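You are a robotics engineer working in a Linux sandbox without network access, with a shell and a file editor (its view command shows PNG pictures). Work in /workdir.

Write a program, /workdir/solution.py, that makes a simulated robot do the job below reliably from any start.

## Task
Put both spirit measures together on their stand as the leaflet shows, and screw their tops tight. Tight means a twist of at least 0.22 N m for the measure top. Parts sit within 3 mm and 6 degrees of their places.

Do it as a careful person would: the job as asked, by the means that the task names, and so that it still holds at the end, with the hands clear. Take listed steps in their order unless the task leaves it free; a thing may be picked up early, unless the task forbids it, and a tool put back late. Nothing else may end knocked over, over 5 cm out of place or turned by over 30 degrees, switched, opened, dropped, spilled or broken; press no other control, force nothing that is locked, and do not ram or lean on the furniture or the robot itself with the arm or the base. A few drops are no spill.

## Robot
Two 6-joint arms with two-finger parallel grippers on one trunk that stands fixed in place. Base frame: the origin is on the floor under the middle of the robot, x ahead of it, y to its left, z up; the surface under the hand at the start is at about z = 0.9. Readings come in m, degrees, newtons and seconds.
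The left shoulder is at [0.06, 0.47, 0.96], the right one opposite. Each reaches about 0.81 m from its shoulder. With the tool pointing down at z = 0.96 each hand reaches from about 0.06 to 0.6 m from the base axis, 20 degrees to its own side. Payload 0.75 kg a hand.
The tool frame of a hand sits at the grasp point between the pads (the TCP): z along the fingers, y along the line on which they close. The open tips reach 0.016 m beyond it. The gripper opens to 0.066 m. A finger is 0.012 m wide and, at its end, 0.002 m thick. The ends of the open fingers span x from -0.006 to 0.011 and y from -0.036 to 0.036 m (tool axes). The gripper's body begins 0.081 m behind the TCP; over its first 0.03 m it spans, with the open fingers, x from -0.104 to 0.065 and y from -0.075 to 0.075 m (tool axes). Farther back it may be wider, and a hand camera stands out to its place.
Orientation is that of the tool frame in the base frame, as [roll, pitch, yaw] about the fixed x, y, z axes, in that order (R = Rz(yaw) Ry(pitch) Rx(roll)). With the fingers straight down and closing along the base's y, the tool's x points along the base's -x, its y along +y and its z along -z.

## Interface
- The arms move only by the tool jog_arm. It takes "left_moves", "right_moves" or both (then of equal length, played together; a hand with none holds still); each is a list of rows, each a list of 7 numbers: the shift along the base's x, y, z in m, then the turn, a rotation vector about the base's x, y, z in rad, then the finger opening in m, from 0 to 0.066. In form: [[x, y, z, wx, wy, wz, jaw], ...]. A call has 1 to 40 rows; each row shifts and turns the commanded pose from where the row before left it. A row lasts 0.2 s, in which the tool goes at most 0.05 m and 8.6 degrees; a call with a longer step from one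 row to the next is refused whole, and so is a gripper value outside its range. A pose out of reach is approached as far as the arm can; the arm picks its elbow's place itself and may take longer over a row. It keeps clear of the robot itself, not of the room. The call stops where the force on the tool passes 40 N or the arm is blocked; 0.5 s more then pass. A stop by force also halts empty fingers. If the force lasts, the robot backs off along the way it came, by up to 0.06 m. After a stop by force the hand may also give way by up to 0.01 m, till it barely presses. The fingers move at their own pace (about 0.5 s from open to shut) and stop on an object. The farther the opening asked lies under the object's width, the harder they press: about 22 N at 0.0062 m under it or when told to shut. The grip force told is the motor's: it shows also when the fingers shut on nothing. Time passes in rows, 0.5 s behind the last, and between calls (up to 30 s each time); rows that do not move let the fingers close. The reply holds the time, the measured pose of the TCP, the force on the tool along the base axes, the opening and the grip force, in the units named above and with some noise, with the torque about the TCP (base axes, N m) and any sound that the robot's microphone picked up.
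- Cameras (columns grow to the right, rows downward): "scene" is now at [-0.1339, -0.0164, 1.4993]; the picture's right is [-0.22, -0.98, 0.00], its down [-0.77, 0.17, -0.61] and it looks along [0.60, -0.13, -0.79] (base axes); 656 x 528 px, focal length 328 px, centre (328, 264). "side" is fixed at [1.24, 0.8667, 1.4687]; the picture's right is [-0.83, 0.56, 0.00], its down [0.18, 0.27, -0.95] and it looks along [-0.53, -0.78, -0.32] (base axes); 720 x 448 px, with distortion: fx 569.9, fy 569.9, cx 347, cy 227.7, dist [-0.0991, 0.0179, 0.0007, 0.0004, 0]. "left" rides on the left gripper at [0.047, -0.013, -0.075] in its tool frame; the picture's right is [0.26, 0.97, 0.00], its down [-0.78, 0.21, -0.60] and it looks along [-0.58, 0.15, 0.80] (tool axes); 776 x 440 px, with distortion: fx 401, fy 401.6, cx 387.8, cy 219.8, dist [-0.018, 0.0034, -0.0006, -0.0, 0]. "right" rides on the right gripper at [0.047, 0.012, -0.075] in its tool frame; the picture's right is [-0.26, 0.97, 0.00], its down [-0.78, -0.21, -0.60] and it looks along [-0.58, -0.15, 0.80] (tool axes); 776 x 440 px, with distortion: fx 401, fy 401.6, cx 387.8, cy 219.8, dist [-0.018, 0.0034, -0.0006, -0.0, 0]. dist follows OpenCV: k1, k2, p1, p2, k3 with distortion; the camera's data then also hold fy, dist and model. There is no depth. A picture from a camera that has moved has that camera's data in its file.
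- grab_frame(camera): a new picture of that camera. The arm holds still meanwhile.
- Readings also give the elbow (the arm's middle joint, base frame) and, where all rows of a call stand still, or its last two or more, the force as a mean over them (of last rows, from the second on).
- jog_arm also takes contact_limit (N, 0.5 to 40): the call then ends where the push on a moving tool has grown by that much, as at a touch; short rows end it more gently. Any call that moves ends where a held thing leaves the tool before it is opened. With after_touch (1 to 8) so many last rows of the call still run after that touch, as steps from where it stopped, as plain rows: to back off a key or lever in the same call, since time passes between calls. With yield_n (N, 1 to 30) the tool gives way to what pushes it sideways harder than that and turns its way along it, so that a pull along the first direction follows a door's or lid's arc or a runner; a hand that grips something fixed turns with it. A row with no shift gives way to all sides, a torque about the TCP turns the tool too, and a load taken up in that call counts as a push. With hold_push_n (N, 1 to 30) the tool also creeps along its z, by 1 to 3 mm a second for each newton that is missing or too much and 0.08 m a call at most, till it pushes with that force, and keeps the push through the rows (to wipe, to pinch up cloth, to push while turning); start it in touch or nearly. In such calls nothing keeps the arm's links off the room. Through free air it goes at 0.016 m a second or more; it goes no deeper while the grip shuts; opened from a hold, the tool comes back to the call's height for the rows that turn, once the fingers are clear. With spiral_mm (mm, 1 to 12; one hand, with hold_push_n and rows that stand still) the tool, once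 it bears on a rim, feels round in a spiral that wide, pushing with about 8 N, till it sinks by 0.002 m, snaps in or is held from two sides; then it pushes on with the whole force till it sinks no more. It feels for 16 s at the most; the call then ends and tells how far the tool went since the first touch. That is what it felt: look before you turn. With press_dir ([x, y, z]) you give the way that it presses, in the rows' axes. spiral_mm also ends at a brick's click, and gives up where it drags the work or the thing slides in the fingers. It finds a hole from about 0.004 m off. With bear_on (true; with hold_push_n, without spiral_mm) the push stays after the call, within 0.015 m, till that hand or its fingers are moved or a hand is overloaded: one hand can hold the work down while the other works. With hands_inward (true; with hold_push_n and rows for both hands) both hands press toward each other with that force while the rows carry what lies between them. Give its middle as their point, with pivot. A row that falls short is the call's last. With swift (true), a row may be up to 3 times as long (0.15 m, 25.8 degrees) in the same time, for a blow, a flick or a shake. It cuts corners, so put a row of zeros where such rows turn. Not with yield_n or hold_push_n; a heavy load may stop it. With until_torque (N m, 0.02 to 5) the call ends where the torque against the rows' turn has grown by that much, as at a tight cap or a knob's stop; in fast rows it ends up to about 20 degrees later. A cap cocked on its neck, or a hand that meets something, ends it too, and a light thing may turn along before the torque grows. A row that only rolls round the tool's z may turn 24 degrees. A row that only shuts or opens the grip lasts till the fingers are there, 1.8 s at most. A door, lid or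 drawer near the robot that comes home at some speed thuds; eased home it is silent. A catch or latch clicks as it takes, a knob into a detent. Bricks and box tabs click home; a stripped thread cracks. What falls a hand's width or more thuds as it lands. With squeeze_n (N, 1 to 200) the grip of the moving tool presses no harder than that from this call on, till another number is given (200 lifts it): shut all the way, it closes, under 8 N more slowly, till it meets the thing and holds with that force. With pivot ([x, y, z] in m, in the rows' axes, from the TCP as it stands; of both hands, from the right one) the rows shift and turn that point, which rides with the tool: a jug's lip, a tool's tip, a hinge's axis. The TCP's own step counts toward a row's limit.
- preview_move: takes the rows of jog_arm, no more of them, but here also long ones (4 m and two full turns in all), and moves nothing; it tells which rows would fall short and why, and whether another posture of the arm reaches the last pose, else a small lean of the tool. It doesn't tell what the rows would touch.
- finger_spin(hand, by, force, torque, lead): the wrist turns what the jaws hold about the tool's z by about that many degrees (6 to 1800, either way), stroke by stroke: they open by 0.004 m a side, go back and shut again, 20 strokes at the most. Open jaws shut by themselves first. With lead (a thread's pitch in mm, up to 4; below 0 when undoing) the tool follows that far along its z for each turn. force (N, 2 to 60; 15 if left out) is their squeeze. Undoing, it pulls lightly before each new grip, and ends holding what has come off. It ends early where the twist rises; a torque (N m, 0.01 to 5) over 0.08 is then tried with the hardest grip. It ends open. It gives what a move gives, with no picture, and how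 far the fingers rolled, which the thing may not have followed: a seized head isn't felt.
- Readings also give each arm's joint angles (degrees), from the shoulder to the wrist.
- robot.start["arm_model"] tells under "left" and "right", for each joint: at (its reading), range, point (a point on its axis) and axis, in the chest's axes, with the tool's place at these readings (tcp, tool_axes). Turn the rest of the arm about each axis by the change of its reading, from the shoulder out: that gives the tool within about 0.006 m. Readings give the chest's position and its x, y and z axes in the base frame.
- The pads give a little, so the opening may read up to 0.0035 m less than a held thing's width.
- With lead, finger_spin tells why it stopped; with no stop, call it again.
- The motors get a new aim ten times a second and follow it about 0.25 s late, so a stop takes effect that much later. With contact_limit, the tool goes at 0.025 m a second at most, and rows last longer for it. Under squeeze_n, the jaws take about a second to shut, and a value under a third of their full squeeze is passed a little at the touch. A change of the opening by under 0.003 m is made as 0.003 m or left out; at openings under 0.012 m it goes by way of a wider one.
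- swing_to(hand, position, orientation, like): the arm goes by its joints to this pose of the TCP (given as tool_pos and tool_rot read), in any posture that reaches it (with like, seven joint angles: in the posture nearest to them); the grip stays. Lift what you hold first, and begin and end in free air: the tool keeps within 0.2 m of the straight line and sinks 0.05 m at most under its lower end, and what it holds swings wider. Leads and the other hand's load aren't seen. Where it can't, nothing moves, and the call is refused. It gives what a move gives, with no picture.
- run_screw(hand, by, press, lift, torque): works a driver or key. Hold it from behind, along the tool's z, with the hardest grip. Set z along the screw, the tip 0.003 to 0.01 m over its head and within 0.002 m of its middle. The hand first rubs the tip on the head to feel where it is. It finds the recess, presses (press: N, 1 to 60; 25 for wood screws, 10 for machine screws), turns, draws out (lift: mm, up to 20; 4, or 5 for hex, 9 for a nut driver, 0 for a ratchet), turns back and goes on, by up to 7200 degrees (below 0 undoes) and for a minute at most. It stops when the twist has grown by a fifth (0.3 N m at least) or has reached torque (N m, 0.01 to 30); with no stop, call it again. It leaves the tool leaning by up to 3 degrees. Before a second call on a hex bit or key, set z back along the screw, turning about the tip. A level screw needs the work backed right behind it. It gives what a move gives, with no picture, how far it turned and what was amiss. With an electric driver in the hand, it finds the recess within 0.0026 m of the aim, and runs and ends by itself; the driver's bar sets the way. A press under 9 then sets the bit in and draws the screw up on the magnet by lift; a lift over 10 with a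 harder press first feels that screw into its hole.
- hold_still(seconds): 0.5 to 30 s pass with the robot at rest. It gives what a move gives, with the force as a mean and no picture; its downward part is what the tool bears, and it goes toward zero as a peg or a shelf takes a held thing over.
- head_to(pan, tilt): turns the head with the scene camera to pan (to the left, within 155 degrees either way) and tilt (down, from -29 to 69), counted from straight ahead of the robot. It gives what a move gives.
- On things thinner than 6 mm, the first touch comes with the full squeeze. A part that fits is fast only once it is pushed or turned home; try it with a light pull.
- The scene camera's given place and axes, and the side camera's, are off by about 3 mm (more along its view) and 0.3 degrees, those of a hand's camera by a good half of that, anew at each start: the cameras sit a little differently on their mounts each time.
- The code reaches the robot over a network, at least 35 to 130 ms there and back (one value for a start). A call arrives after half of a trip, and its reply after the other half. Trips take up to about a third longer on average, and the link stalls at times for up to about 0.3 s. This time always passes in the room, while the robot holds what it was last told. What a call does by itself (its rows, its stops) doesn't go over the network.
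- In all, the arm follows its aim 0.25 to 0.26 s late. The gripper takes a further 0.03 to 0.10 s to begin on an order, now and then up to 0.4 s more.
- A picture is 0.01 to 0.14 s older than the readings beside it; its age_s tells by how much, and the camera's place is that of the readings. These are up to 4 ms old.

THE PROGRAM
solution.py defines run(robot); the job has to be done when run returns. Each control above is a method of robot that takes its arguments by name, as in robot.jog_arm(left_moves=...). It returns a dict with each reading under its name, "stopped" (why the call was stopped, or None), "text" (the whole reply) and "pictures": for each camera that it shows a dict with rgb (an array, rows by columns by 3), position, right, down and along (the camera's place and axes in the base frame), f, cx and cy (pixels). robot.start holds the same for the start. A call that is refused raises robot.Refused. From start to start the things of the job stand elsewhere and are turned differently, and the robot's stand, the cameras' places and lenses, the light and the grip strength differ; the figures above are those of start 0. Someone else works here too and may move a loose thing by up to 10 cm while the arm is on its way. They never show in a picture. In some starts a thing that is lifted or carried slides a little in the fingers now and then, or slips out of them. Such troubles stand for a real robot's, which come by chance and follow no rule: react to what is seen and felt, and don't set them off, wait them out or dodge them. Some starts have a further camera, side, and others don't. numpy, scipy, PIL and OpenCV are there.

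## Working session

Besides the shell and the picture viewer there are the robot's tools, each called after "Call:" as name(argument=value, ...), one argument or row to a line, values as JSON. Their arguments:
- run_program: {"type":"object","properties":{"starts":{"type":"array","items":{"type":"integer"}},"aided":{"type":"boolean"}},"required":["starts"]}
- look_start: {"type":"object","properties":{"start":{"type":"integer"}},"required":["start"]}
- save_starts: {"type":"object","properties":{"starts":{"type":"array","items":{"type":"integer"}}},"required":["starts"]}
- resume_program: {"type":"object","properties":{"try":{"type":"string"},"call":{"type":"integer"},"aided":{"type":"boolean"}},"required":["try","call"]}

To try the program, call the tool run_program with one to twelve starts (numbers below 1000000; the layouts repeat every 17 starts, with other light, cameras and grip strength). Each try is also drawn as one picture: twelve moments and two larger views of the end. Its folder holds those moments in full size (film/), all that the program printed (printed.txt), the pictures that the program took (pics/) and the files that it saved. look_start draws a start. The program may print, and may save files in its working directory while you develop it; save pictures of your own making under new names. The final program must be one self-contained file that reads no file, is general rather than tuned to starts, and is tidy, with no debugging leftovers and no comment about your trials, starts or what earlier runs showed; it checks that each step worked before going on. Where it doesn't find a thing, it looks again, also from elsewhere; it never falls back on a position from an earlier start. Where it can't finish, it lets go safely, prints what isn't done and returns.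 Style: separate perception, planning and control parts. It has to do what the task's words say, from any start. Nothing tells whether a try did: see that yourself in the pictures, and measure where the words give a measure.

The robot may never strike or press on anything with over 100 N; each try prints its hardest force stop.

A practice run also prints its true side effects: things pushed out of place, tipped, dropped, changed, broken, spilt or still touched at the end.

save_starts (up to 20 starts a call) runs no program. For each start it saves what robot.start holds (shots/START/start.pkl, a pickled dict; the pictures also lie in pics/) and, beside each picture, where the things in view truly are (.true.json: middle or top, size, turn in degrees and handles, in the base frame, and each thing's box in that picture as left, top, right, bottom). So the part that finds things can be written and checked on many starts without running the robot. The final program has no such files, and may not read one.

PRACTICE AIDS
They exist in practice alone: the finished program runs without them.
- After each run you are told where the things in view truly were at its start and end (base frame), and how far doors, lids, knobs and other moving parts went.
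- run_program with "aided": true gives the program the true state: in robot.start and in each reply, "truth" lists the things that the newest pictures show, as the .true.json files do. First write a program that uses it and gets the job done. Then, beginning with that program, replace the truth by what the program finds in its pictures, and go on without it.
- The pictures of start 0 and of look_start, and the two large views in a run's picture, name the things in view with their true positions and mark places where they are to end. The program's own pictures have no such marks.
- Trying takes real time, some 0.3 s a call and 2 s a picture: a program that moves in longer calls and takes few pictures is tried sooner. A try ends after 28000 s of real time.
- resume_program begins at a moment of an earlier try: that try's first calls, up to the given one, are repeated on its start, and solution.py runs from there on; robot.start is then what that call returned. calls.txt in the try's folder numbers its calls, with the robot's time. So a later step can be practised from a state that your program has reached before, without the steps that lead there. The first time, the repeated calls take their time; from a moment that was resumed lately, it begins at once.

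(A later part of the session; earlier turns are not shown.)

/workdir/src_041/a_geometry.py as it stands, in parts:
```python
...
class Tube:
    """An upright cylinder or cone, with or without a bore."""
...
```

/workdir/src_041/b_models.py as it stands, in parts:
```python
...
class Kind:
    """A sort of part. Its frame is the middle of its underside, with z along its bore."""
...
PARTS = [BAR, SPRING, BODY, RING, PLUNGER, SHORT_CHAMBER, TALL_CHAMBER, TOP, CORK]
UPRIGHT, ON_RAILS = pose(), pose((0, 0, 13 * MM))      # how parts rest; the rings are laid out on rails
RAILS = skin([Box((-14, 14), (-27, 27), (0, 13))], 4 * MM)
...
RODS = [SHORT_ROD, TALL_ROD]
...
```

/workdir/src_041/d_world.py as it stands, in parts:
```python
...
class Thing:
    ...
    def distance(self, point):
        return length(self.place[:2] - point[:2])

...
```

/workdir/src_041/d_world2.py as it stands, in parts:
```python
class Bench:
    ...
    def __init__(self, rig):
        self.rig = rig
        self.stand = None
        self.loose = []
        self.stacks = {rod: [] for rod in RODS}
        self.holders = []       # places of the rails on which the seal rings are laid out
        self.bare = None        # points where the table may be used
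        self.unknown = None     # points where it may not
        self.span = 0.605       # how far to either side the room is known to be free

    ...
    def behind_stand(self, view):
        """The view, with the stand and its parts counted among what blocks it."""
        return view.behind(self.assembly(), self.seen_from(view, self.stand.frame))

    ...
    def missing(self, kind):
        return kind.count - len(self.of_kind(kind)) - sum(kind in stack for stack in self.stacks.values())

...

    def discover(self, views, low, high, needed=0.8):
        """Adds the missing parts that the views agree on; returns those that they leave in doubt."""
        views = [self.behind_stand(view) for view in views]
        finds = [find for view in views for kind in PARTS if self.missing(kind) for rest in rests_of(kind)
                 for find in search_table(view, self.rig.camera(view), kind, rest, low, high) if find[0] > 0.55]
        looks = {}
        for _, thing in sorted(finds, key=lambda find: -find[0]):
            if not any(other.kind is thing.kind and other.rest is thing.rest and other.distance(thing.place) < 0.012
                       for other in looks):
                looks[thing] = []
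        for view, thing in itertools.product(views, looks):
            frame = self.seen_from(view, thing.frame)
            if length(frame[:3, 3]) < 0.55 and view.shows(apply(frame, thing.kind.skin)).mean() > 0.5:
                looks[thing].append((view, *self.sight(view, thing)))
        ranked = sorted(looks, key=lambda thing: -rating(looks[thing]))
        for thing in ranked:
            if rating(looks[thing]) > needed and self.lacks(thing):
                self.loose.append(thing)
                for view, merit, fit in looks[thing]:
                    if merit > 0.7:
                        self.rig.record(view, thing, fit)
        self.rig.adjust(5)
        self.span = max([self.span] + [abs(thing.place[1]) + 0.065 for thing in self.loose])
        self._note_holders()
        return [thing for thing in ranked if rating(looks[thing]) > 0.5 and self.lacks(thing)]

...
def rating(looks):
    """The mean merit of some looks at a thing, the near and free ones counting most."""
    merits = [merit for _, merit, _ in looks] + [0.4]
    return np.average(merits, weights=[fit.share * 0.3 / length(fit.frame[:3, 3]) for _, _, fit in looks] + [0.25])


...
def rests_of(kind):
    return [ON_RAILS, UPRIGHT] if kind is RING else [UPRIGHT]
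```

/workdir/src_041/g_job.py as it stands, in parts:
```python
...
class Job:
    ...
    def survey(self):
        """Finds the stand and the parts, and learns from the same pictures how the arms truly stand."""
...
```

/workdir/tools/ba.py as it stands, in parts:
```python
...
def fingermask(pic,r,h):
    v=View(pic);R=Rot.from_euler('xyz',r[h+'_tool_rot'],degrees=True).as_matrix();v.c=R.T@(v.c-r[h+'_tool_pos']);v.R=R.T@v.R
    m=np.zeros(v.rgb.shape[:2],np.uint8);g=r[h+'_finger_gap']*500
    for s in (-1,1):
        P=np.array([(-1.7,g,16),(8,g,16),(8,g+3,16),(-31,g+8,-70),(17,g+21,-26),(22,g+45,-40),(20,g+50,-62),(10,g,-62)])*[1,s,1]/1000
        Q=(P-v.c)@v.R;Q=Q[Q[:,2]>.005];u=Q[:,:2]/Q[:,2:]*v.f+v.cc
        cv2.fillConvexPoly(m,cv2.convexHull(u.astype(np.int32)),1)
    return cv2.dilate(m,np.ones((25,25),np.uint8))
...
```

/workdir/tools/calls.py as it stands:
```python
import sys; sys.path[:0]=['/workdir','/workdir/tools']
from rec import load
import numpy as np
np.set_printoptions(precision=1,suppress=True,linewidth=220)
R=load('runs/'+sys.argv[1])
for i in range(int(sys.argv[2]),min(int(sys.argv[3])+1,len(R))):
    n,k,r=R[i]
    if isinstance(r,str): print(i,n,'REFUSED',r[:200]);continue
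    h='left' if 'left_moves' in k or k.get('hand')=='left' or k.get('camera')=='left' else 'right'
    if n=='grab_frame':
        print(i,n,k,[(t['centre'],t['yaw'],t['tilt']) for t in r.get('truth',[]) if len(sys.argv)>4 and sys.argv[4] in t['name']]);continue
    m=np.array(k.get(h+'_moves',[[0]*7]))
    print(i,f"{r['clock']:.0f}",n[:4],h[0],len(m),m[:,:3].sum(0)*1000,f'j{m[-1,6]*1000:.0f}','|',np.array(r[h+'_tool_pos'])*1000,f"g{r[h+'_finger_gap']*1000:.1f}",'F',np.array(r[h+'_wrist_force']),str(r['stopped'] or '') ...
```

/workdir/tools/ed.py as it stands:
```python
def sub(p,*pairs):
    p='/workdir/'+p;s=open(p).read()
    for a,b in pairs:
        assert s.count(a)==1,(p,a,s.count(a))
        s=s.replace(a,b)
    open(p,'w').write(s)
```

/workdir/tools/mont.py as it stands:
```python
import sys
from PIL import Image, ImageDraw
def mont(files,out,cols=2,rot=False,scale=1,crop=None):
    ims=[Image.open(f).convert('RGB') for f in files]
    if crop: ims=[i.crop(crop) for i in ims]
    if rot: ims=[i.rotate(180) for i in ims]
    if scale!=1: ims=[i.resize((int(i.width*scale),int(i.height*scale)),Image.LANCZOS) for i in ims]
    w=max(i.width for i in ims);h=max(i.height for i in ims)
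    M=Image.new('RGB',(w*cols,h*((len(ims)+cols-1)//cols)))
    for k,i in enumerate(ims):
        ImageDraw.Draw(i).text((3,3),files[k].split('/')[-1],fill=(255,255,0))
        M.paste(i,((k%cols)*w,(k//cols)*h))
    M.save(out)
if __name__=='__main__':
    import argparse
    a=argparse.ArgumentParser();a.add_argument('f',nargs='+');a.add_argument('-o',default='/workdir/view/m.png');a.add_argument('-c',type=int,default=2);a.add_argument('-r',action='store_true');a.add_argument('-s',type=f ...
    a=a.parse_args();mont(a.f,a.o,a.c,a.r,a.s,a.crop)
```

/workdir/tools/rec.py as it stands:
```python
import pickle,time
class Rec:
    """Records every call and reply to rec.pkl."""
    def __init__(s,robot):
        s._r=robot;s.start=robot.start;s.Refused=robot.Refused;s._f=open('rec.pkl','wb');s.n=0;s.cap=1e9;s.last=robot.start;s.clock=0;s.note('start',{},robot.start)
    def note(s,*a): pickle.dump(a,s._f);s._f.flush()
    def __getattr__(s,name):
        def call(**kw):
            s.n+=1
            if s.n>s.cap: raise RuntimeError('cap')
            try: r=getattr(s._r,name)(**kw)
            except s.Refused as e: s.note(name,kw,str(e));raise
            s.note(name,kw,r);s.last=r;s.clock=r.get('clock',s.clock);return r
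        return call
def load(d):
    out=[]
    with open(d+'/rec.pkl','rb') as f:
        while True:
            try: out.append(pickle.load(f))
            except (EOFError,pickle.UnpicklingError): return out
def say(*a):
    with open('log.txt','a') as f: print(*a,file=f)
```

View /tmp/m.png

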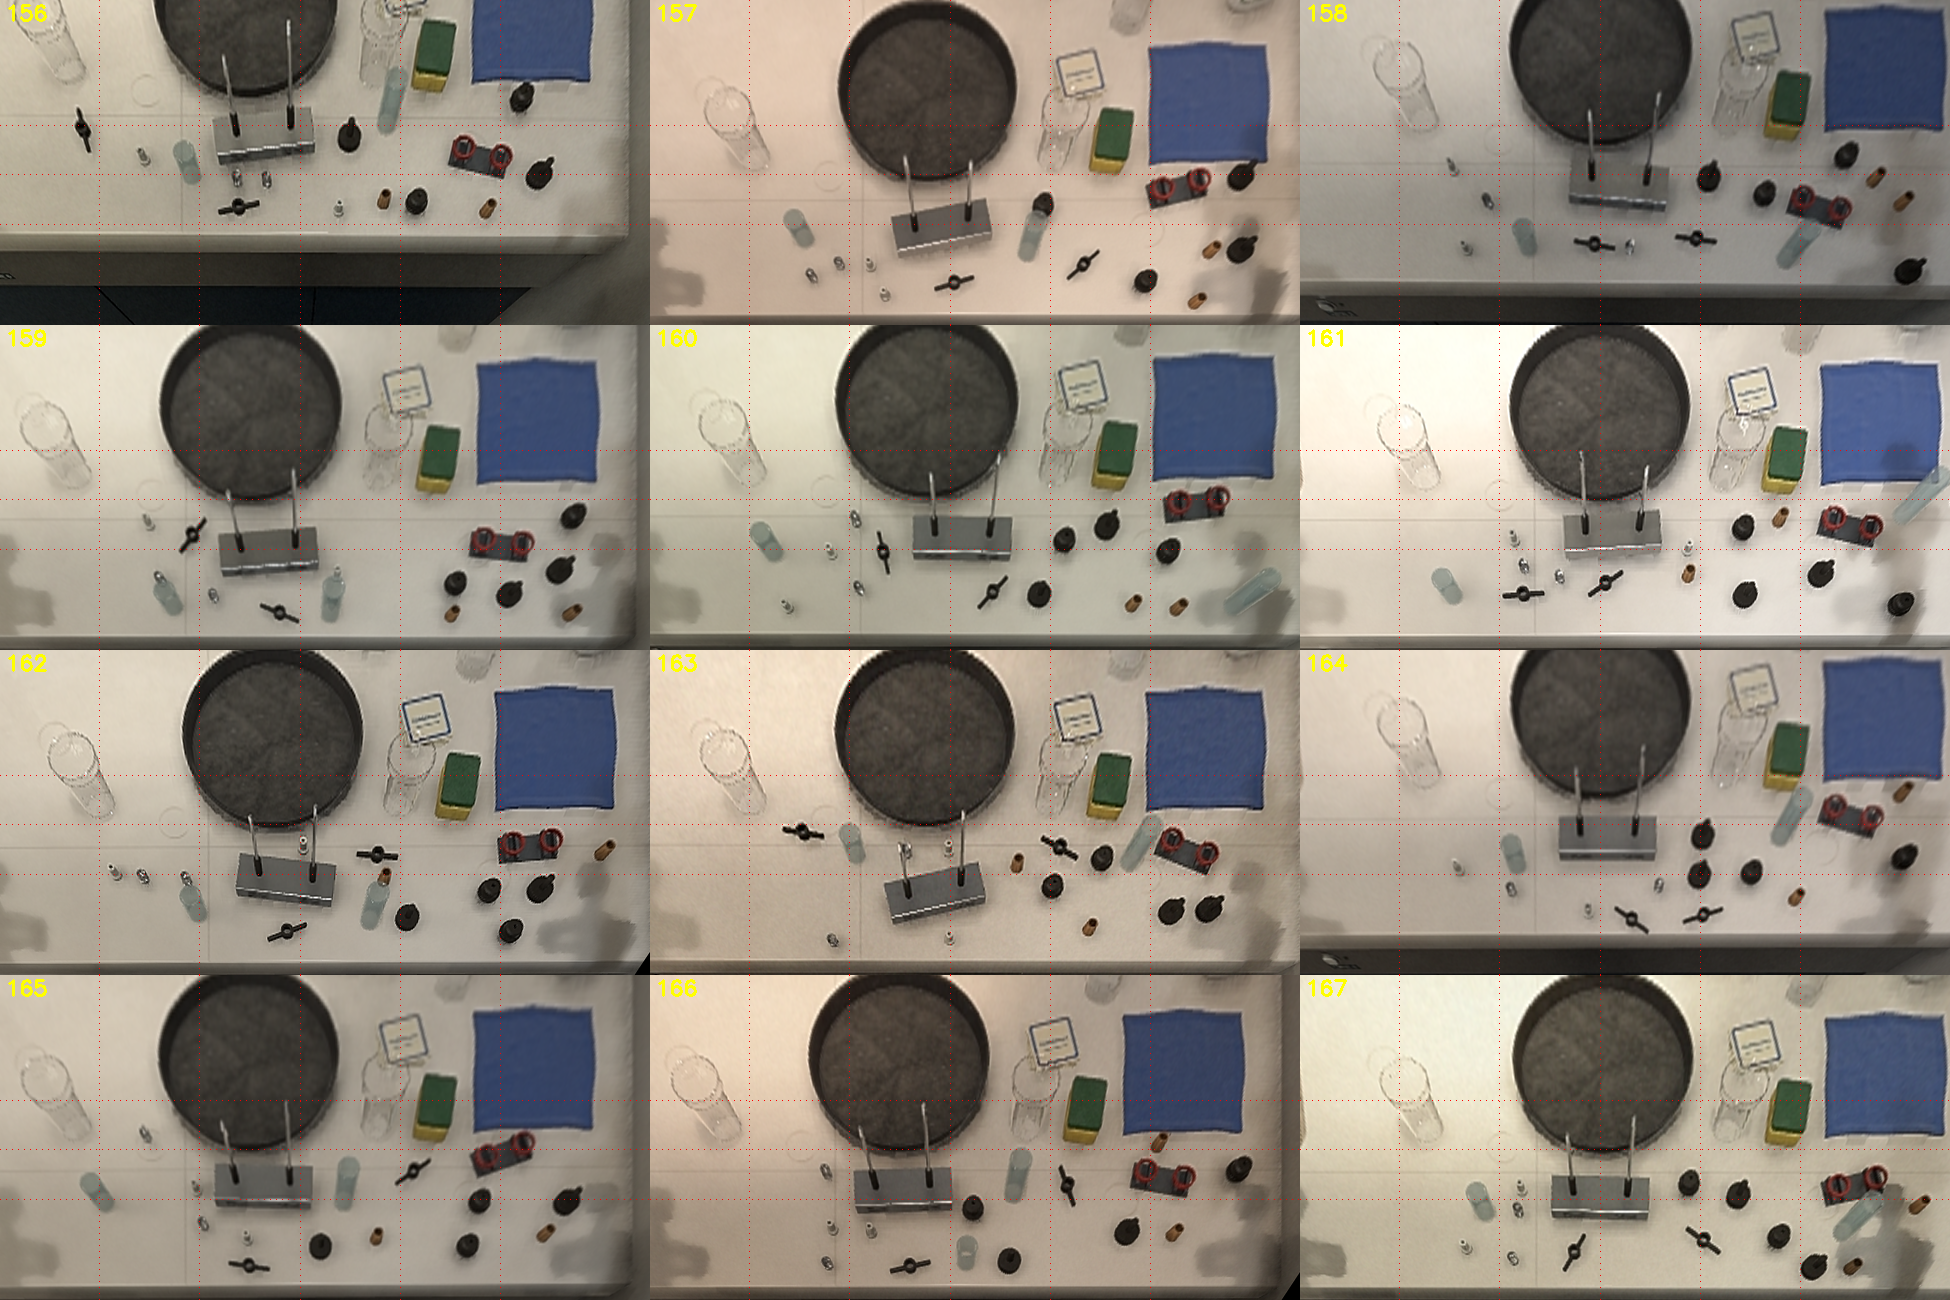

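```bash
cd /workdir; cat tools/collect_survey.py | head -40; ls runs/041_start162/pics | head -44 | tr '\n' ' '; sed -n 150,268p src/a_geometry.py; python tools/mont.py runs/041_start162/pics/0{09,11,16,19,21,23,25,27}_*.png -o /tmp/m.png -c 2 -r 2>&1 | tail -1
```

```text
import sys,os,pickle,glob; sys.path[:0]=['/workdir','/workdir/tools']
os.environ['OMP_NUM_THREADS']=os.environ['OPENBLAS_NUM_THREADS']='1'
import harness,lib
lib.cv2.setNumThreads(1)
from replay import Fake,Done
d=os.path.abspath(sys.argv[1]);name=os.path.basename(d)
os.makedirs('/tmp/sv/'+name,exist_ok=True);os.chdir('/tmp/sv/'+name)
f=Fake(d,10**6)
def stop(b,views,*a):
    harness.save((b,views,a,f.start.get('truth')),harness.G['robot'],'/tmp/sv/'+name);raise Done()
harness.hook(lib.Bench,'discover',stop)
try: harness.main(f)
except Done as e: print(name,e)
os.remove('rec.pkl')
000_left.json 000_left.png 000_right.json 000_right.png 000_scene.json 000_scene.png 000_side.json 000_side.png 006_scene.json 006_scene.png 009_left.json 009_left.png 011_left.json 011_left.png 014_left.json 014_left.png 016_left.json 016_left.png 019_left.json 019_left.png 021_left.json 021_left.png 026_right.json 026_right.png 028_right.json 028_right.png 031_right.json 031_right.png 033_right.json 033_right.png 036_right.json 036_right.png 038_right.json 038_right.png 041_right.json 041_right.png 045_left.json 045_left.png 047_left.json 047_left.png 055_left.json 055_left.png 058_left.json 058_left.png         return np.vstack(points), np.vstack(tangents)

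    def hides(self, points, eye):
        start, way = points - self.base, eye - points
        rise = np.where(np.abs(way[:, 2]) < 1e-9, 1e-9, way[:, 2])
        ends = np.stack([1e-5 - start[:, 2], self.height - 1e-5 - start[:, 2]]) / rise
        first, last = np.maximum(ends.min(0), 0.6 * MM / length(way)), np.minimum(ends.max(0), 1)
        nearest = -(start * way)[:, :2].sum(1) / np.maximum((way[:, :2] ** 2).sum(1), 1e-12)
        probes = start + np.stack([first, np.clip(nearest, first, last), last])[..., None] * way
        out = length(probes[..., :2])
        inside = (out < self.radius_at(probes[..., 2]) - 0.05 * MM).any(0)
        return inside & (first < last) & (out.max(0) > self.bore) & (not self.clear)

    def skin(self, step):
        angle = np.linspace(0, 2 * np.pi, max(6, int(2 * np.pi * self.radius / step)), endpoint=False)
        count = int(np.ceil(self.height / step))
        z = (np.arange(count)[:, None] + 0.5) * self.height / count
        return np.vstack([self._around(self.radius_at(z), z, angle).reshape(-1, 3),
                          self._around((self.top_radius + self.bore) / 2, self.height, angle)])

    def distance(self, points):
        local = points - self.base
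        return np.maximum(length(local[:, :2]) - max(self.radius, self.top_radius),
                          np.abs(local[:, 2] - self.height / 2) - self.height / 2)


class Oval:
    """A tube that is squashed along y to a share of its width."""

    def __init__(self, tube, share):
        self.tube, self.scale = tube, np.array([1, share, 1])

    def edges(self, eye, step):
        return [values * self.scale for values in self.tube.edges(eye / self.scale, step)]

    def hides(self, points, eye):
        return self.tube.hides(points / self.scale, eye / self.scale)


class Hull:
    """A convex solid, given by its corners."""

    rounding = 0.05 * MM

    def __init__(self, corners):
        self.corners = np.array(corners) * MM
        self.planes = np.unique(ConvexHull(self.corners).equations.round(9), axis=0)

    def moved(self, shift):
        other = copy.copy(self)
        other.corners = self.corners + shift
        other.planes = np.c_[self.planes[:, :3], self.planes[:, 3] - self.planes[:, :3] @ shift]
        return other

    def hides(self, points, eye):
        way = eye - points
        out = points @ self.planes[:, :3].T + self.planes[:, 3] + self.rounding
        rate = way @ self.planes[:, :3].T
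        rate = np.where(np.abs(rate) < 1e-12, 1e-12, rate)
        first = np.where(rate < 0, -out / rate, 0).max(1)
        last = np.where(rate > 0, -out / rate, 1).min(1)
        return np.maximum(first, 0) < last

    def distance(self, points):
        return (points @ self.planes[:, :3].T + self.planes[:, 3]).max(1)


class Box(Hull):
    PAIRS = np.array([(i, i + bit) for bit in (1, 2, 4) for i in range(8) if not i & bit])

    def __init__(self, xs, ys, zs):
        super().__init__([(x, y, z) for x in xs for y in ys for z in zs])

    def edges(self, eye, step):
        return along_lines(self.corners[self.PAIRS], step)

    def skin(self, step):
        low, high = self.corners[0], self.corners[7]
        axes = [np.linspace(a, b, int((b - a) / step) + 2) for a, b in zip(low, high)]
        points = np.stack(np.meshgrid(*axes), -1).reshape(-1, 3)
        return points[self.distance(points) > -1e-6]


class RoundedBox(Box):
    """A box of which only the silhouette shows."""

    rounding = 2.5 * MM

    def edges(self, eye, step):
        core = self.corners - np.sign(self.corners - self.corners.mean(0)) * self.rounding
        lines = core[self.PAIRS]
        normals = np.cross(lines[:, 1] - lines[:, 0], eye - lines[:, 0])
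        normals *= (np.sign(((lines[:, 0] - core.mean(0)) * normals).sum(1)) / length(normals))[:, None]
        outermost = ((core - lines[:, :1]) * normals[:, None]).sum(2).max(1) < 1e-7
        return along_lines((lines + self.rounding * normals[:, None])[outermost], step)


def along_lines(lines, step):
    """Evenly spaced points on line segments, with their directions."""
    points, tangents = [], []
    for start, end in lines:
        count = int(length(end - start) / step) + 1
        points.append(start + (np.arange(count)[:, None] + 0.5) / count * (end - start))
        tangents.append(np.tile((end - start) / length(end - start), (count, 1)))
    return np.vstack(points), np.vstack(tangents)


def moved(shape, shift):
    return [solid.moved(np.asarray(shift, float)) for solid in shape]


def hidden(shape, points, eye):
    return np.any([solid.hides(points, eye) for solid in shape], 0)


def skin(shape, step):
    return np.vstack([solid.skin(step) for solid in shape])


FileNotFoundError: [Errno 2] No such file or directory: 'runs/041_start162/pics/023_*.png'
```

```bash
cd /workdir; sed -n 95,150p src/a_geometry.py; python tools/mont.py runs/041_start162/pics/0{09,11,16,26,28,33}_*.png -o /tmp/m.png -c 2 -r; ls /tmp/sv 2>/dev/null | head -50
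```

```text
                + WRIST_TO_TCP * tool[..., 2], tool)


def inverse_kinematics(shoulder, tool):
    """Joint angles with the elbow up; beyond its reach the arm comes out stretched."""
    x, y, z = np.moveaxis(tool[..., :3, 3] - WRIST_TO_TCP * tool[..., :3, 2] - shoulder, -1, 0)
    cosine = (x * x + y * y + z * z - UPPER_ARM ** 2 - FOREARM ** 2) / (2 * UPPER_ARM * FOREARM)
    elbow, waist = np.arccos(np.clip(cosine, -1, 1)), np.arctan2(y, x)
    lift = np.arctan2(np.hypot(x, y), z) - np.arctan2(FOREARM * np.sin(elbow),
                                                      UPPER_ARM + FOREARM * np.cos(elbow))
    wrist = np.swapaxes(turn(2, waist) @ turn(1, lift + elbow), -1, -2) @ tool[..., :3, :3]
    return np.stack([waist, lift, elbow, np.arctan2(wrist[..., 1, 2], wrist[..., 0, 2]),
                     np.arccos(np.clip(wrist[..., 2, 2], -1, 1)),
                     np.arctan2(wrist[..., 2, 1], -wrist[..., 2, 0])], -1)


def pointing(yaw, tilt=0.0):
    """Tool axes with the fingers down, their tips swung out by tilt in the direction yaw."""
    return turn(2, yaw) @ turn(1, np.pi - tilt)


class Tube:
    """An upright cylinder or cone, with or without a bore."""

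    def __init__(self, low, high, radius, top_radius=None, bore=0.0, clear=False):
        self.base = np.array([0, 0, low * MM])
        self.height, self.bore, self.clear = (high - low) * MM, bore * MM, clear
        self.radius, self.top_radius = radius * MM, (top_radius or radius) * MM

    def moved(self, shift):
        other = copy.copy(self)
        other.base = self.base + shift
        return other

    def radius_at(self, z):
        return self.radius + (self.top_radius - self.radius) * z / self.height

    def _around(self, radius, z, angle):
        radius, z, angle = np.broadcast_arrays(radius, z, angle)
        return self.base + np.stack([radius * np.cos(angle), radius * np.sin(angle), z], -1)

    def edges(self, eye, step):
        """Points on the rims and on the two flanks seen from the eye, with their directions."""
        points, tangents = [], []
        for radius, z in ((self.radius, 0), (self.top_radius, self.height), (self.bore, self.height)):
            angle = np.linspace(0, 2 * np.pi, int(np.ceil(2 * np.pi * radius / step)), endpoint=False)
            points.append(self._around(radius, z, angle))
            tangents.append(np.stack([-np.sin(angle), np.cos(angle), 0 * angle], -1))
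        x, y, z = eye - self.base
        cosine = self.radius_at(z) / max(np.hypot(x, y), 1e-6)
        if abs(cosine) < 1:
            z = np.arange(step / 2, self.height, step)
            for angle in np.arctan2(y, x) + np.arccos(cosine) * np.array([1, -1]):
                points.append(self._around(self.radius_at(z), z, angle))
                tangents.append(self._around(self.radius_at(z + 1), z + 1, angle) - points[-1])
        return np.vstack(points), np.vstack(tangents)
028_start102
028_start102.cand
028_start102.ck
028_start103
028_start103.cand
028_start103.ck
028_start104
028_start104.cand
028_start104.ck
028_start105
028_start105.cand
028_start105.ck
028_start106
028_start106.cand
028_start106.ck
028_start107
028_start107.cand
028_start107.ck
028_start108
028_start108.cand
028_start108.ck
028_start109
028_start109.cand
028_start109.ck
028_start110
028_start110.cand
028_start110.ck
028_start111
028_start111.cand
028_start111.ck
028_start112
028_start112.cand
028_start112.ck
028_start113
028_start113.cand
028_start113.ck
029_start120
029_start120.cand
029_start120.ck
029_start121
029_start121.cand
029_start121.ck
029_start122
029_start122.cand
029_start122.ck
029_start123
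029_start123.cand
029_start123.ck
029_start124
029_start124.cand
```

View /tmp/m.png

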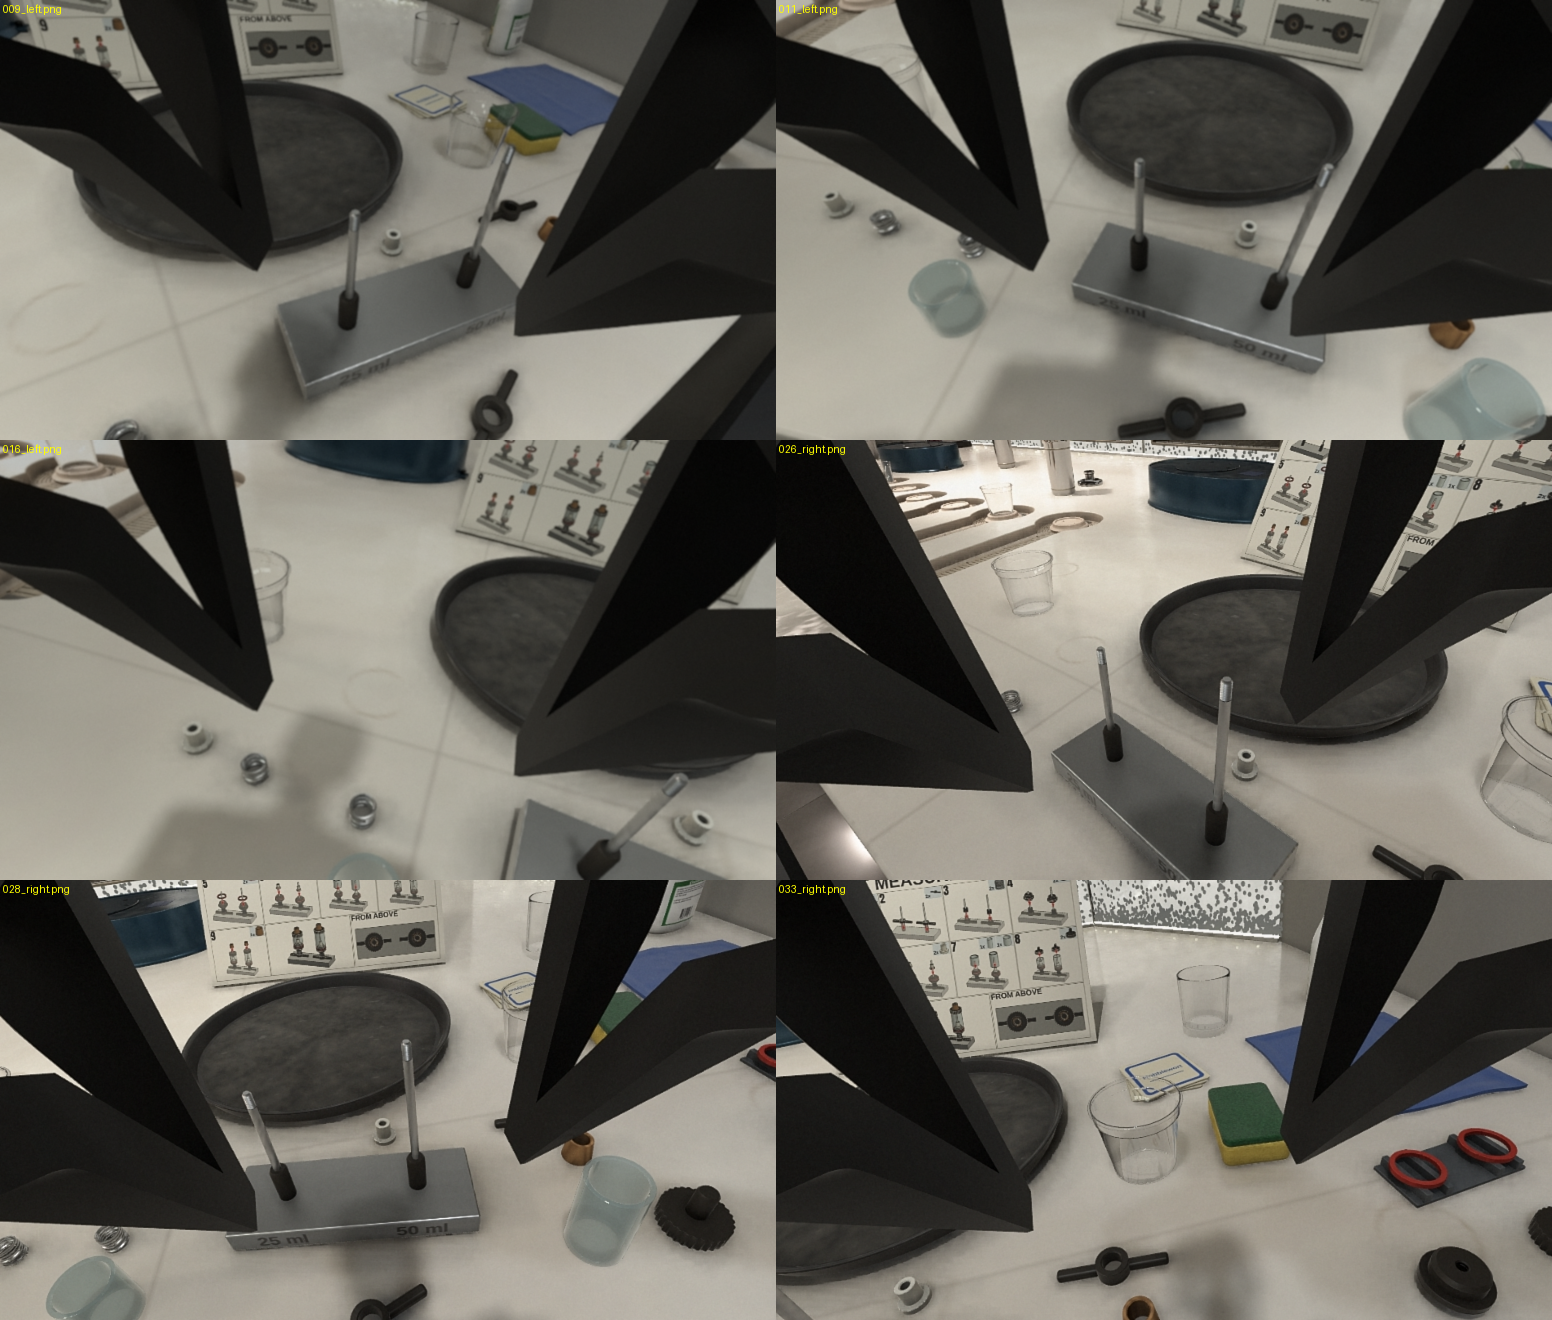

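View /tmp/m.png

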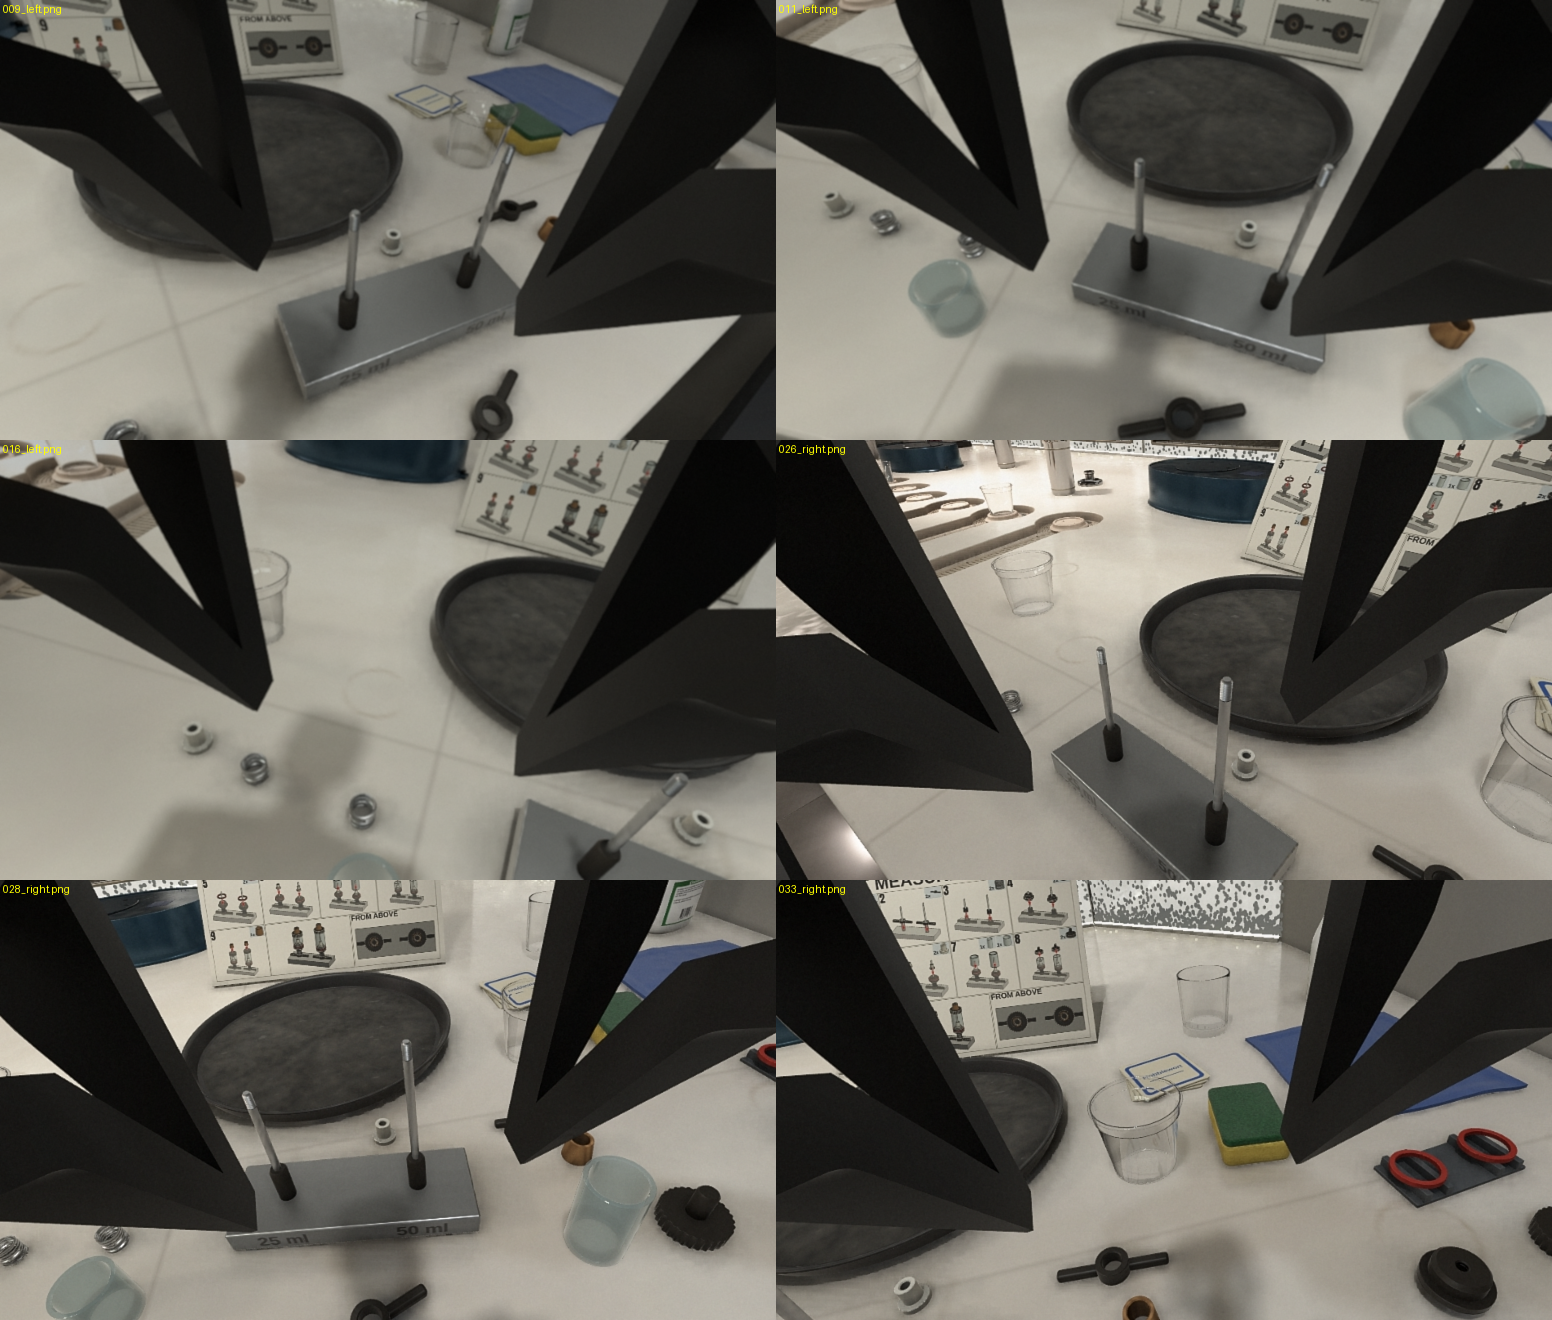

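```bash
cd /workdir; sed -i "s/        if n=='grab_frame':/        if isinstance(r,dict) and 'left_finger_gap' in r: last=r\n        if n=='grab_frame':/; s/g=r\[h+'_finger_gap'\]/g=last[h+'_finger_gap']/" tools/surv.py; python /tmp/cup1.py && python tools/mont.py /tmp/cup_*.jpg -o /tmp/m2.png -c 5 -s 0.7
```

```text
041_start162 4 [ 558.7 -197.4   30.9   41.    75.6] 0.45185664 [0.4 0.  4.6]
041_start162 1 [550.5 402.2  30.2  41.6  76.9] 0.4556835 [0.4 0.  4.6]
041_start165 3 [ 557.7 -144.8   29.4   41.1   77.4] 0.5021418 [0.4 0.1 4.7]
041_start161 4 [ 546.9 -248.9   28.6   40.9   76. ] 0.47023103 [ 0.4 -0.   1.6]
041_start161 1 [544.5 348.5  26.7  41.   79.7] 0.542237 [ 0.4 -0.   1.6]
```

```bash
cd /workdir; cat tools/ed.py; python - <<'E'
import sys;sys.path[:0]=['/workdir/tools']
from ed import sub
sub('src/b_models.py',('''UPRIGHT, ON_RAILS =''','''CUP = Kind("cup", [Tube(0, 76, 29.5, 41, clear=True)], (38, 70), (-0.06, 0, 0), (0.15, 0.025, 0.025), 0.6)
UPRIGHT, ON_RAILS ='''))
sub('src/d_world2.py',('''    def discover(self, views, low, high, needed=0.8):
        """Adds the missing parts that the views agree on; returns those that they leave in doubt."""
        views = [self.behind_stand(view) for view in views]
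        finds = [find for view in views for kind in PARTS if self.missing(kind) for rest in rests_of(kind)
''','''    def candidates(self, views, kinds, low, high):
        """Things of some kinds that show in any of the views, the best first, each with its looks in all of them."""
        views = [self.behind_stand(view) for view in views]
        finds = [find for view in views for kind in kinds for rest in rests_of(kind)
'''),('''        ranked = sorted(looks, key=lambda thing: -rating(looks[thing]))
        for thing in ranked:
            if''','''        return dict(sorted(looks.items(), key=lambda item: -rating(item[1])))

    def note_cups(self, views, low, high):
        """Clear cups are no part of the job, but they are tall enough to be knocked over."""
        for thing, looks in self.candidates(views, [CUP], low, high).items():
            if rating(looks) > 0.65 and all(thing.distance(other.place) > 0.05 for other in self.cups + self.loose):
                self.cups.append(thing)

    def discover(self, views, low, high, needed=0.8):
        """Adds the missing parts that the views agree on; returns those that they leave in doubt."""
        looks = self.candidates(views, list(filter(self.missing, PARTS)), low, high)
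        for thing in looks:
            if'''),('''[thing for thing in ranked if rating''','''[thing for thing in looks if rating'''),
('''        self.stacks = {rod: [] for rod in RODS}
''','''        self.cups = []
        self.stacks = {rod: [] for rod in RODS}
'''))
E
sh tools/build.sh; cat > /tmp/cup2.py <<'E'
import sys;sys.path[:0]=['/workdir/tools']
from surv import *
import time
for d in sys.argv[1:]:
    job,views,scene=survey(d);b=job.bench;t=time.time();x=b.stand.place[0]
    L=b.candidates(views[:12]+[scene],[CUP],(x-0.05,-0.6),(x+0.28,0.6))
    print(d,f'{time.time()-t:.0f}s',[(*(th.place[:2]*1000).round().astype(int).tolist(),round(float(rating(l)),2),len(l)) for th,l in list(L.items())[:5]],flush=True)
E
(python /tmp/cup2.py 041_start15{6,7,8,9} 041_start16{0,1} > /tmp/o1 & python /tmp/cup2.py 041_start16{2,3,4,5,6,7} >/tmp/o2; wait); cat /tmp/o1 /tmp/o2
```

```text
def sub(p,*pairs):
    p='/workdir/'+p;s=open(p).read()
    for a,b in pairs:
        assert s.count(a)==1,(p,a,s.count(a))
        s=s.replace(a,b)
    open(p,'w').write(s)
041_start156 5s [(693, -152, 1.07, 4), (701, 448, 1.06, 2), (709, 459, 1.06, 2), (749, -204, 0.54, 2), (729, -96, 0.49, 3)]
041_start157 5s [(550, -202, 1.06, 5), (535, -202, 1.01, 4), (537, 391, 1.0, 1), (553, 400, 0.99, 1), (576, -192, 0.62, 5)]
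041_start158 5s [(595, -258, 1.0, 4), (602, 342, 0.94, 2), (594, 352, 0.91, 1), (620, 357, 0.82, 2), (593, -423, 0.52, 2)]
041_start159 5s [(547, 450, 1.1, 2), (549, -152, 1.09, 5), (560, -200, 0.46, 3), (583, -92, 0.46, 4), (628, -152, 0.44, 3)]
041_start160 5s [(551, -197, 1.07, 4), (560, -206, 1.0, 4), (547, 404, 0.89, 1), (569, -189, 0.83, 5), (677, -234, 0.54, 2)]
041_start161 5s [(548, -249, 1.07, 4), (551, 352, 1.02, 2), (599, -267, 0.54, 3), (606, -283, 0.51, 1), (614, -413, 0.5, 1)]
041_start162 4s [(556, -197, 1.09, 2), (572, -191, 0.99, 2), (540, 400, 0.93, 1), (553, 401, 0.91, 1), (606, -225, 0.47, 1)]
041_start163 5s [(542, -198, 1.05, 4), (556, -200, 1.01, 3), (590, -250, 0.61, 1), (599, -206, 0.6, 2), (573, -137, 0.48, 3)]
041_start164 4s [(601, -247, 1.03, 3), (600, 348, 0.98, 2), (627, -410, 0.49, 2), (625, -233, 0.49, 4), (636, -176, 0.35, 5)]
041_start165 5s [(551, 457, 1.12, 2), (557, -145, 1.09, 4), (589, -154, 0.54, 4), (594, -88, 0.46, 5), (621, -180, 0.42, 2)]
041_start166 5s [(556, -150, 1.09, 5), (562, 453, 1.09, 2), (544, 447, 0.95, 3), (621, -183, 0.46, 2), (568, -198, 0.45, 2)]
041_start167 5s [(534, -252, 0.95, 2), (547, -257, 0.93, 2), (551, 346, 0.83, 2), (570, 355, 0.82, 2), (600, -278, 0.5, 1)]
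```

```bash
cd /workdir; sed -n 129,150p runs/041_start163/log.txt | cut -c1-170; python tools/calls.py 041_start163 252 268 | cut -c1-200; grep -i -n 'thud\|sound' runs/041_start163/calls.txt | head
```

```text
 249   530 == valve body 25 ml
 249   530 pick valve body right [ 351.  -339.3] [ 0. 10.]
 251   536   see 1.08 (0.63) [-0.1 -0.3  0.6] 
 253   538   see 1.04 (0.63) [ 0.  -0.2  1. ] 
 258   545   reach 5 [-0.3  0.3  0.3]
 261   549   held 0.70 0.70 [ 0.5 -0.3  0.8  0.  -0.3 -0. ] gap 31.9
 262   552 !! stop stopped in row 5 (right hand): the held thing left the tool; the commanded pose is now the measured 
 262   552 !! Bump put_on stopped in row 5 (right hand): the held thing left the tool; the commanded pose is now the measured one
 262   552   draw back
 267   558 ?? search valve body
 269   570   discover 1 [] doubt [('valve body', array([ 292.4, -245.7]))]
 271   572   discover 1 [] doubt []
 273   575   discover 1 [] doubt []
 275   577   discover 1 [] doubt []
 277   580   discover 1 [] doubt []
 279   582   discover 1 [] doubt []
 281   585   discover 1 [] doubt [('valve body', array([ 292.6, -245.7]))]
 283   588   discover 1 [] doubt []
 285   590   discover 1 [] doubt [('valve body', array([ 293.4, -245.8]))]
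 287   593   discover 1 [] doubt []
 289   597   discover 1 [] doubt []
 291   599   discover 1 [] doubt []
252 538 jog_ r 6 [ 64.8   6.8 -27.5] j55 | [ 346.3 -345.3  966.2] g56.0 F [-5.  -2.  -0.9] 
253 grab_frame {'camera': 'right'} []
254 540 jog_ r 5 [ -2.7   5.5 -32.4] j55 | [ 348.1 -340.5  939.2] g56.0 F [1.4 0.1 3.2] 
255 542 jog_ r 5 [-1.5 -0.3 -7.6] j55 | [ 347.7 -339.6  931.8] g56.0 F [0.5 0.6 3.2] 
256 543 jog_ r 2 [-2.2 -2.  -0.4] j55 | [ 346.  -342.1  929.6] g56.0 F [ 2.6 -0.1  1.5] 
257 544 jog_ r 3 [ 4.2  2.9 12.7] j55 | [ 345.5 -341.6  931. ] g56.0 F [-0.1 -0.8 -4.8] 
258 545 jog_ r 2 [2.4 0.3 0.5] j55 | [ 346.3 -340.9  932. ] g56.0 F [-0.8 -0.9 -3.3] 
259 547 jog_ r 2 [0. 0. 0.] j0 | [ 348.1 -340.2  932.9] g31.9 F [1.5 0.7 0.4] 
260 549 jog_ r 4 [-2.5 -1.8 37.7] j0 | [ 347.5 -342.2  969.7] g31.9 F [ 0.   0.4 -4.2] 
261 grab_frame {'camera': 'right'} []
262 552 jog_ r 24 [-51.2 214.  101.3] j0 | [ 345.7 -343.4 1055.4] g0.0 F [3.3 1.6 3.2] stopped in row 5 (right hand): the held thing left the tool; the commanded pose is now the measured one
263 553 jog_ r 2 [0. 0. 0.] j0 | [ 345.6 -343.4 1055.2] g0.0 F [2.8 1.8 2. ] 
264 554 jog_ r 4 [ 2.1  0.4 29.5] j30 | [ 345.5 -343.8 1084.8] g30.1 F [-5.5 -1.6 -4.3] 
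265 556 jog_ r 9 [ -96.5 -125.9   68.4] j30 | [ 253.9 -467.7 1151.1] g30.1 F [ 0.1  0.1 -4.3] 
266 558 head r 1 [0 0 0] j0 | [ 253.8 -467.9 1151.5] g30.1 F [ 0.2  0.7 -4. ] 
267 grab_frame {'camera': 'scene'} []
268 570 jog_ r 24 [-94.9 250.5 -47.3] j66 | [ 155.5 -219.9 1106.1] g66.1 F [-0.1 -4.6 -4.6] 
```

View /workdir/runs/041_start163/film.png

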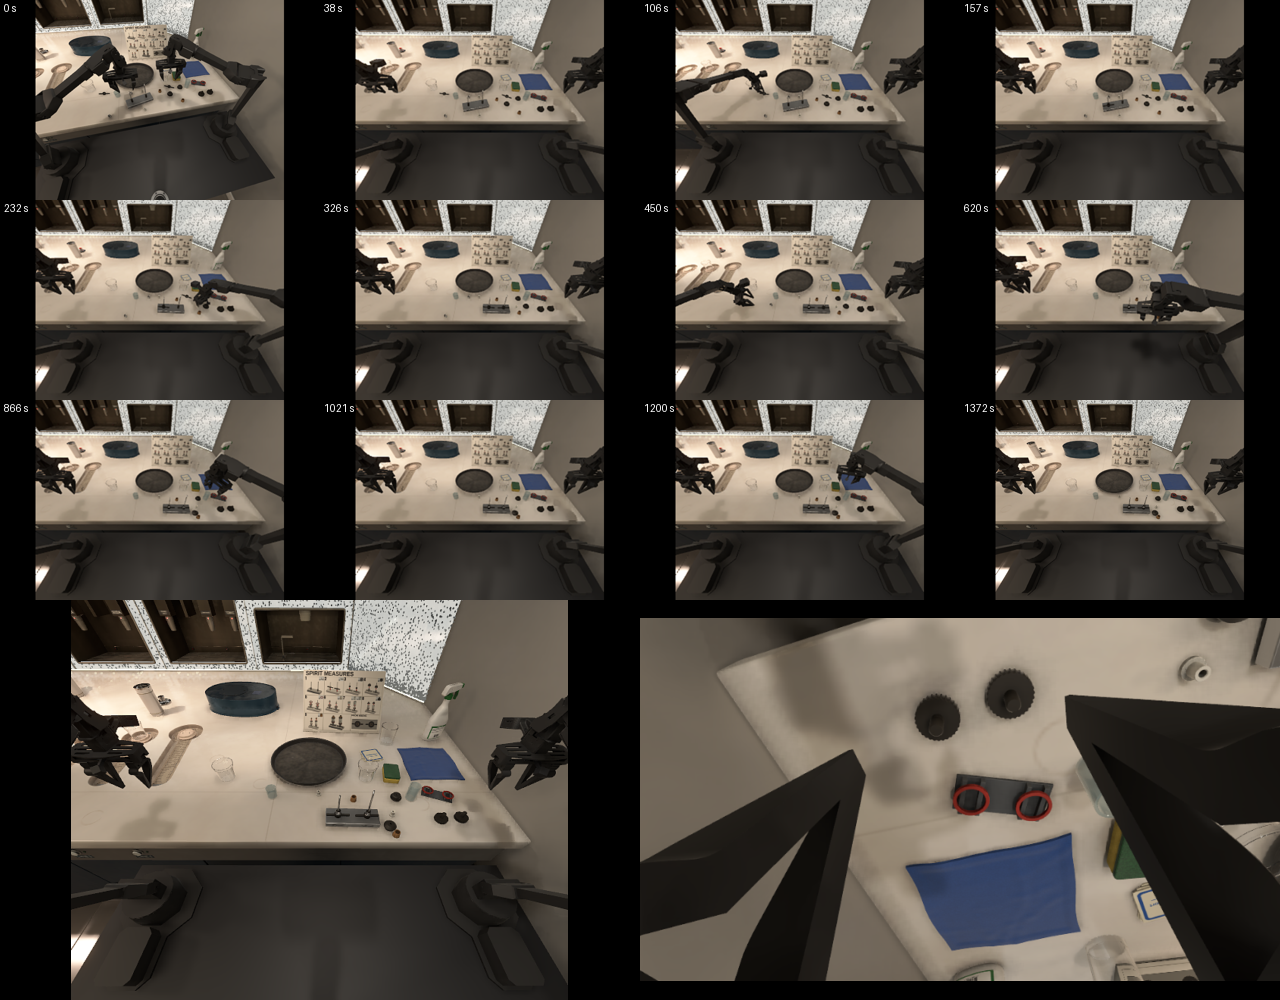

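```bash
cd /workdir; for d in runs/0{28,30,31,32,33,34,41}_start*; do [ -f $d/log.txt ] && grep -H -B8 'stop.*held thing left\|is gone from' $d/log.txt | grep 'pick \|held thing left.*commanded pose is now the measured $\|gone from' | cut -c1-140; done; ls runs | cut -c1-3 | uniq -c | tail -15; ls runs/041_start163/pics | grep -A12 '^2[6-9][0-9]_right.png' | head -20 | tr '\n' ' '
```

```text
runs/028_start102/log.txt-  55   138 pick plunger right [334.5 -55.6] [-15.  20.]
runs/028_start102/log.txt-  71   171 pick measure top right [ 324.1 -195.8] [ 0. 10.]
runs/028_start102/log.txt- 142   304 pick plunger right [ 250.6 -180.1] [0. 0.]
runs/028_start105/log.txt- 192   415 pick spring right [ 390.9 -111.7] [ 0. 30.]
runs/028_start108/log.txt-  55   144 pick plunger right [349.6 -70.5] [15. 20.]
runs/028_start111/log.txt-  67   168 pick tall chamber right [ 321.8 -142.7] [ 0. 10.]
runs/028_start111/log.txt- 123   260 pick cork collar right [ 400.6 -168.9] [ 0. 10.]
runs/030_start132/log.txt: 167   354 !! stop stopped in row 8 (right hand): the held thing left the tool; the commanded pose is now the meas
runs/030_start132/log.txt: 181   382 !! stop stopped in row 8 (right hand): the held thing left the tool; the commanded pose is now the meas
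runs/030_start143/log.txt- 417   873 pick seal ring right [ 477.1 -435.4] [-87.6  10. ]
runs/030_start143/log.txt: 424   887 !! stop stopped in row 2 (right hand): the held thing left the tool; the commanded pose is now the meas
runs/041_start163/log.txt- 249   530 pick valve body right [ 351.  -339.3] [ 0. 10.]
runs/041_start163/log.txt: 262   552 !! stop stopped in row 5 (right hand): the held thing left the tool; the commanded pose is now the meas
      1 026
      1 027
     12 028
     12 029
     12 030
      1 031
      1 032
     12 034
      1 035
      1 036
      1 037
      1 038
      1 039
      1 040
     12 041
262_right.png 264_right.json 264_right.png 270_right.json 270_right.png 272_right.json 272_right.png 286_right.json 286_right.png 289_right.json 289_right.png 291_right.json 291_right.png 299_right.json 299_right.png 305_scene.json 305_scene.png 307_right.json 307_right.png 309_right.json 
```

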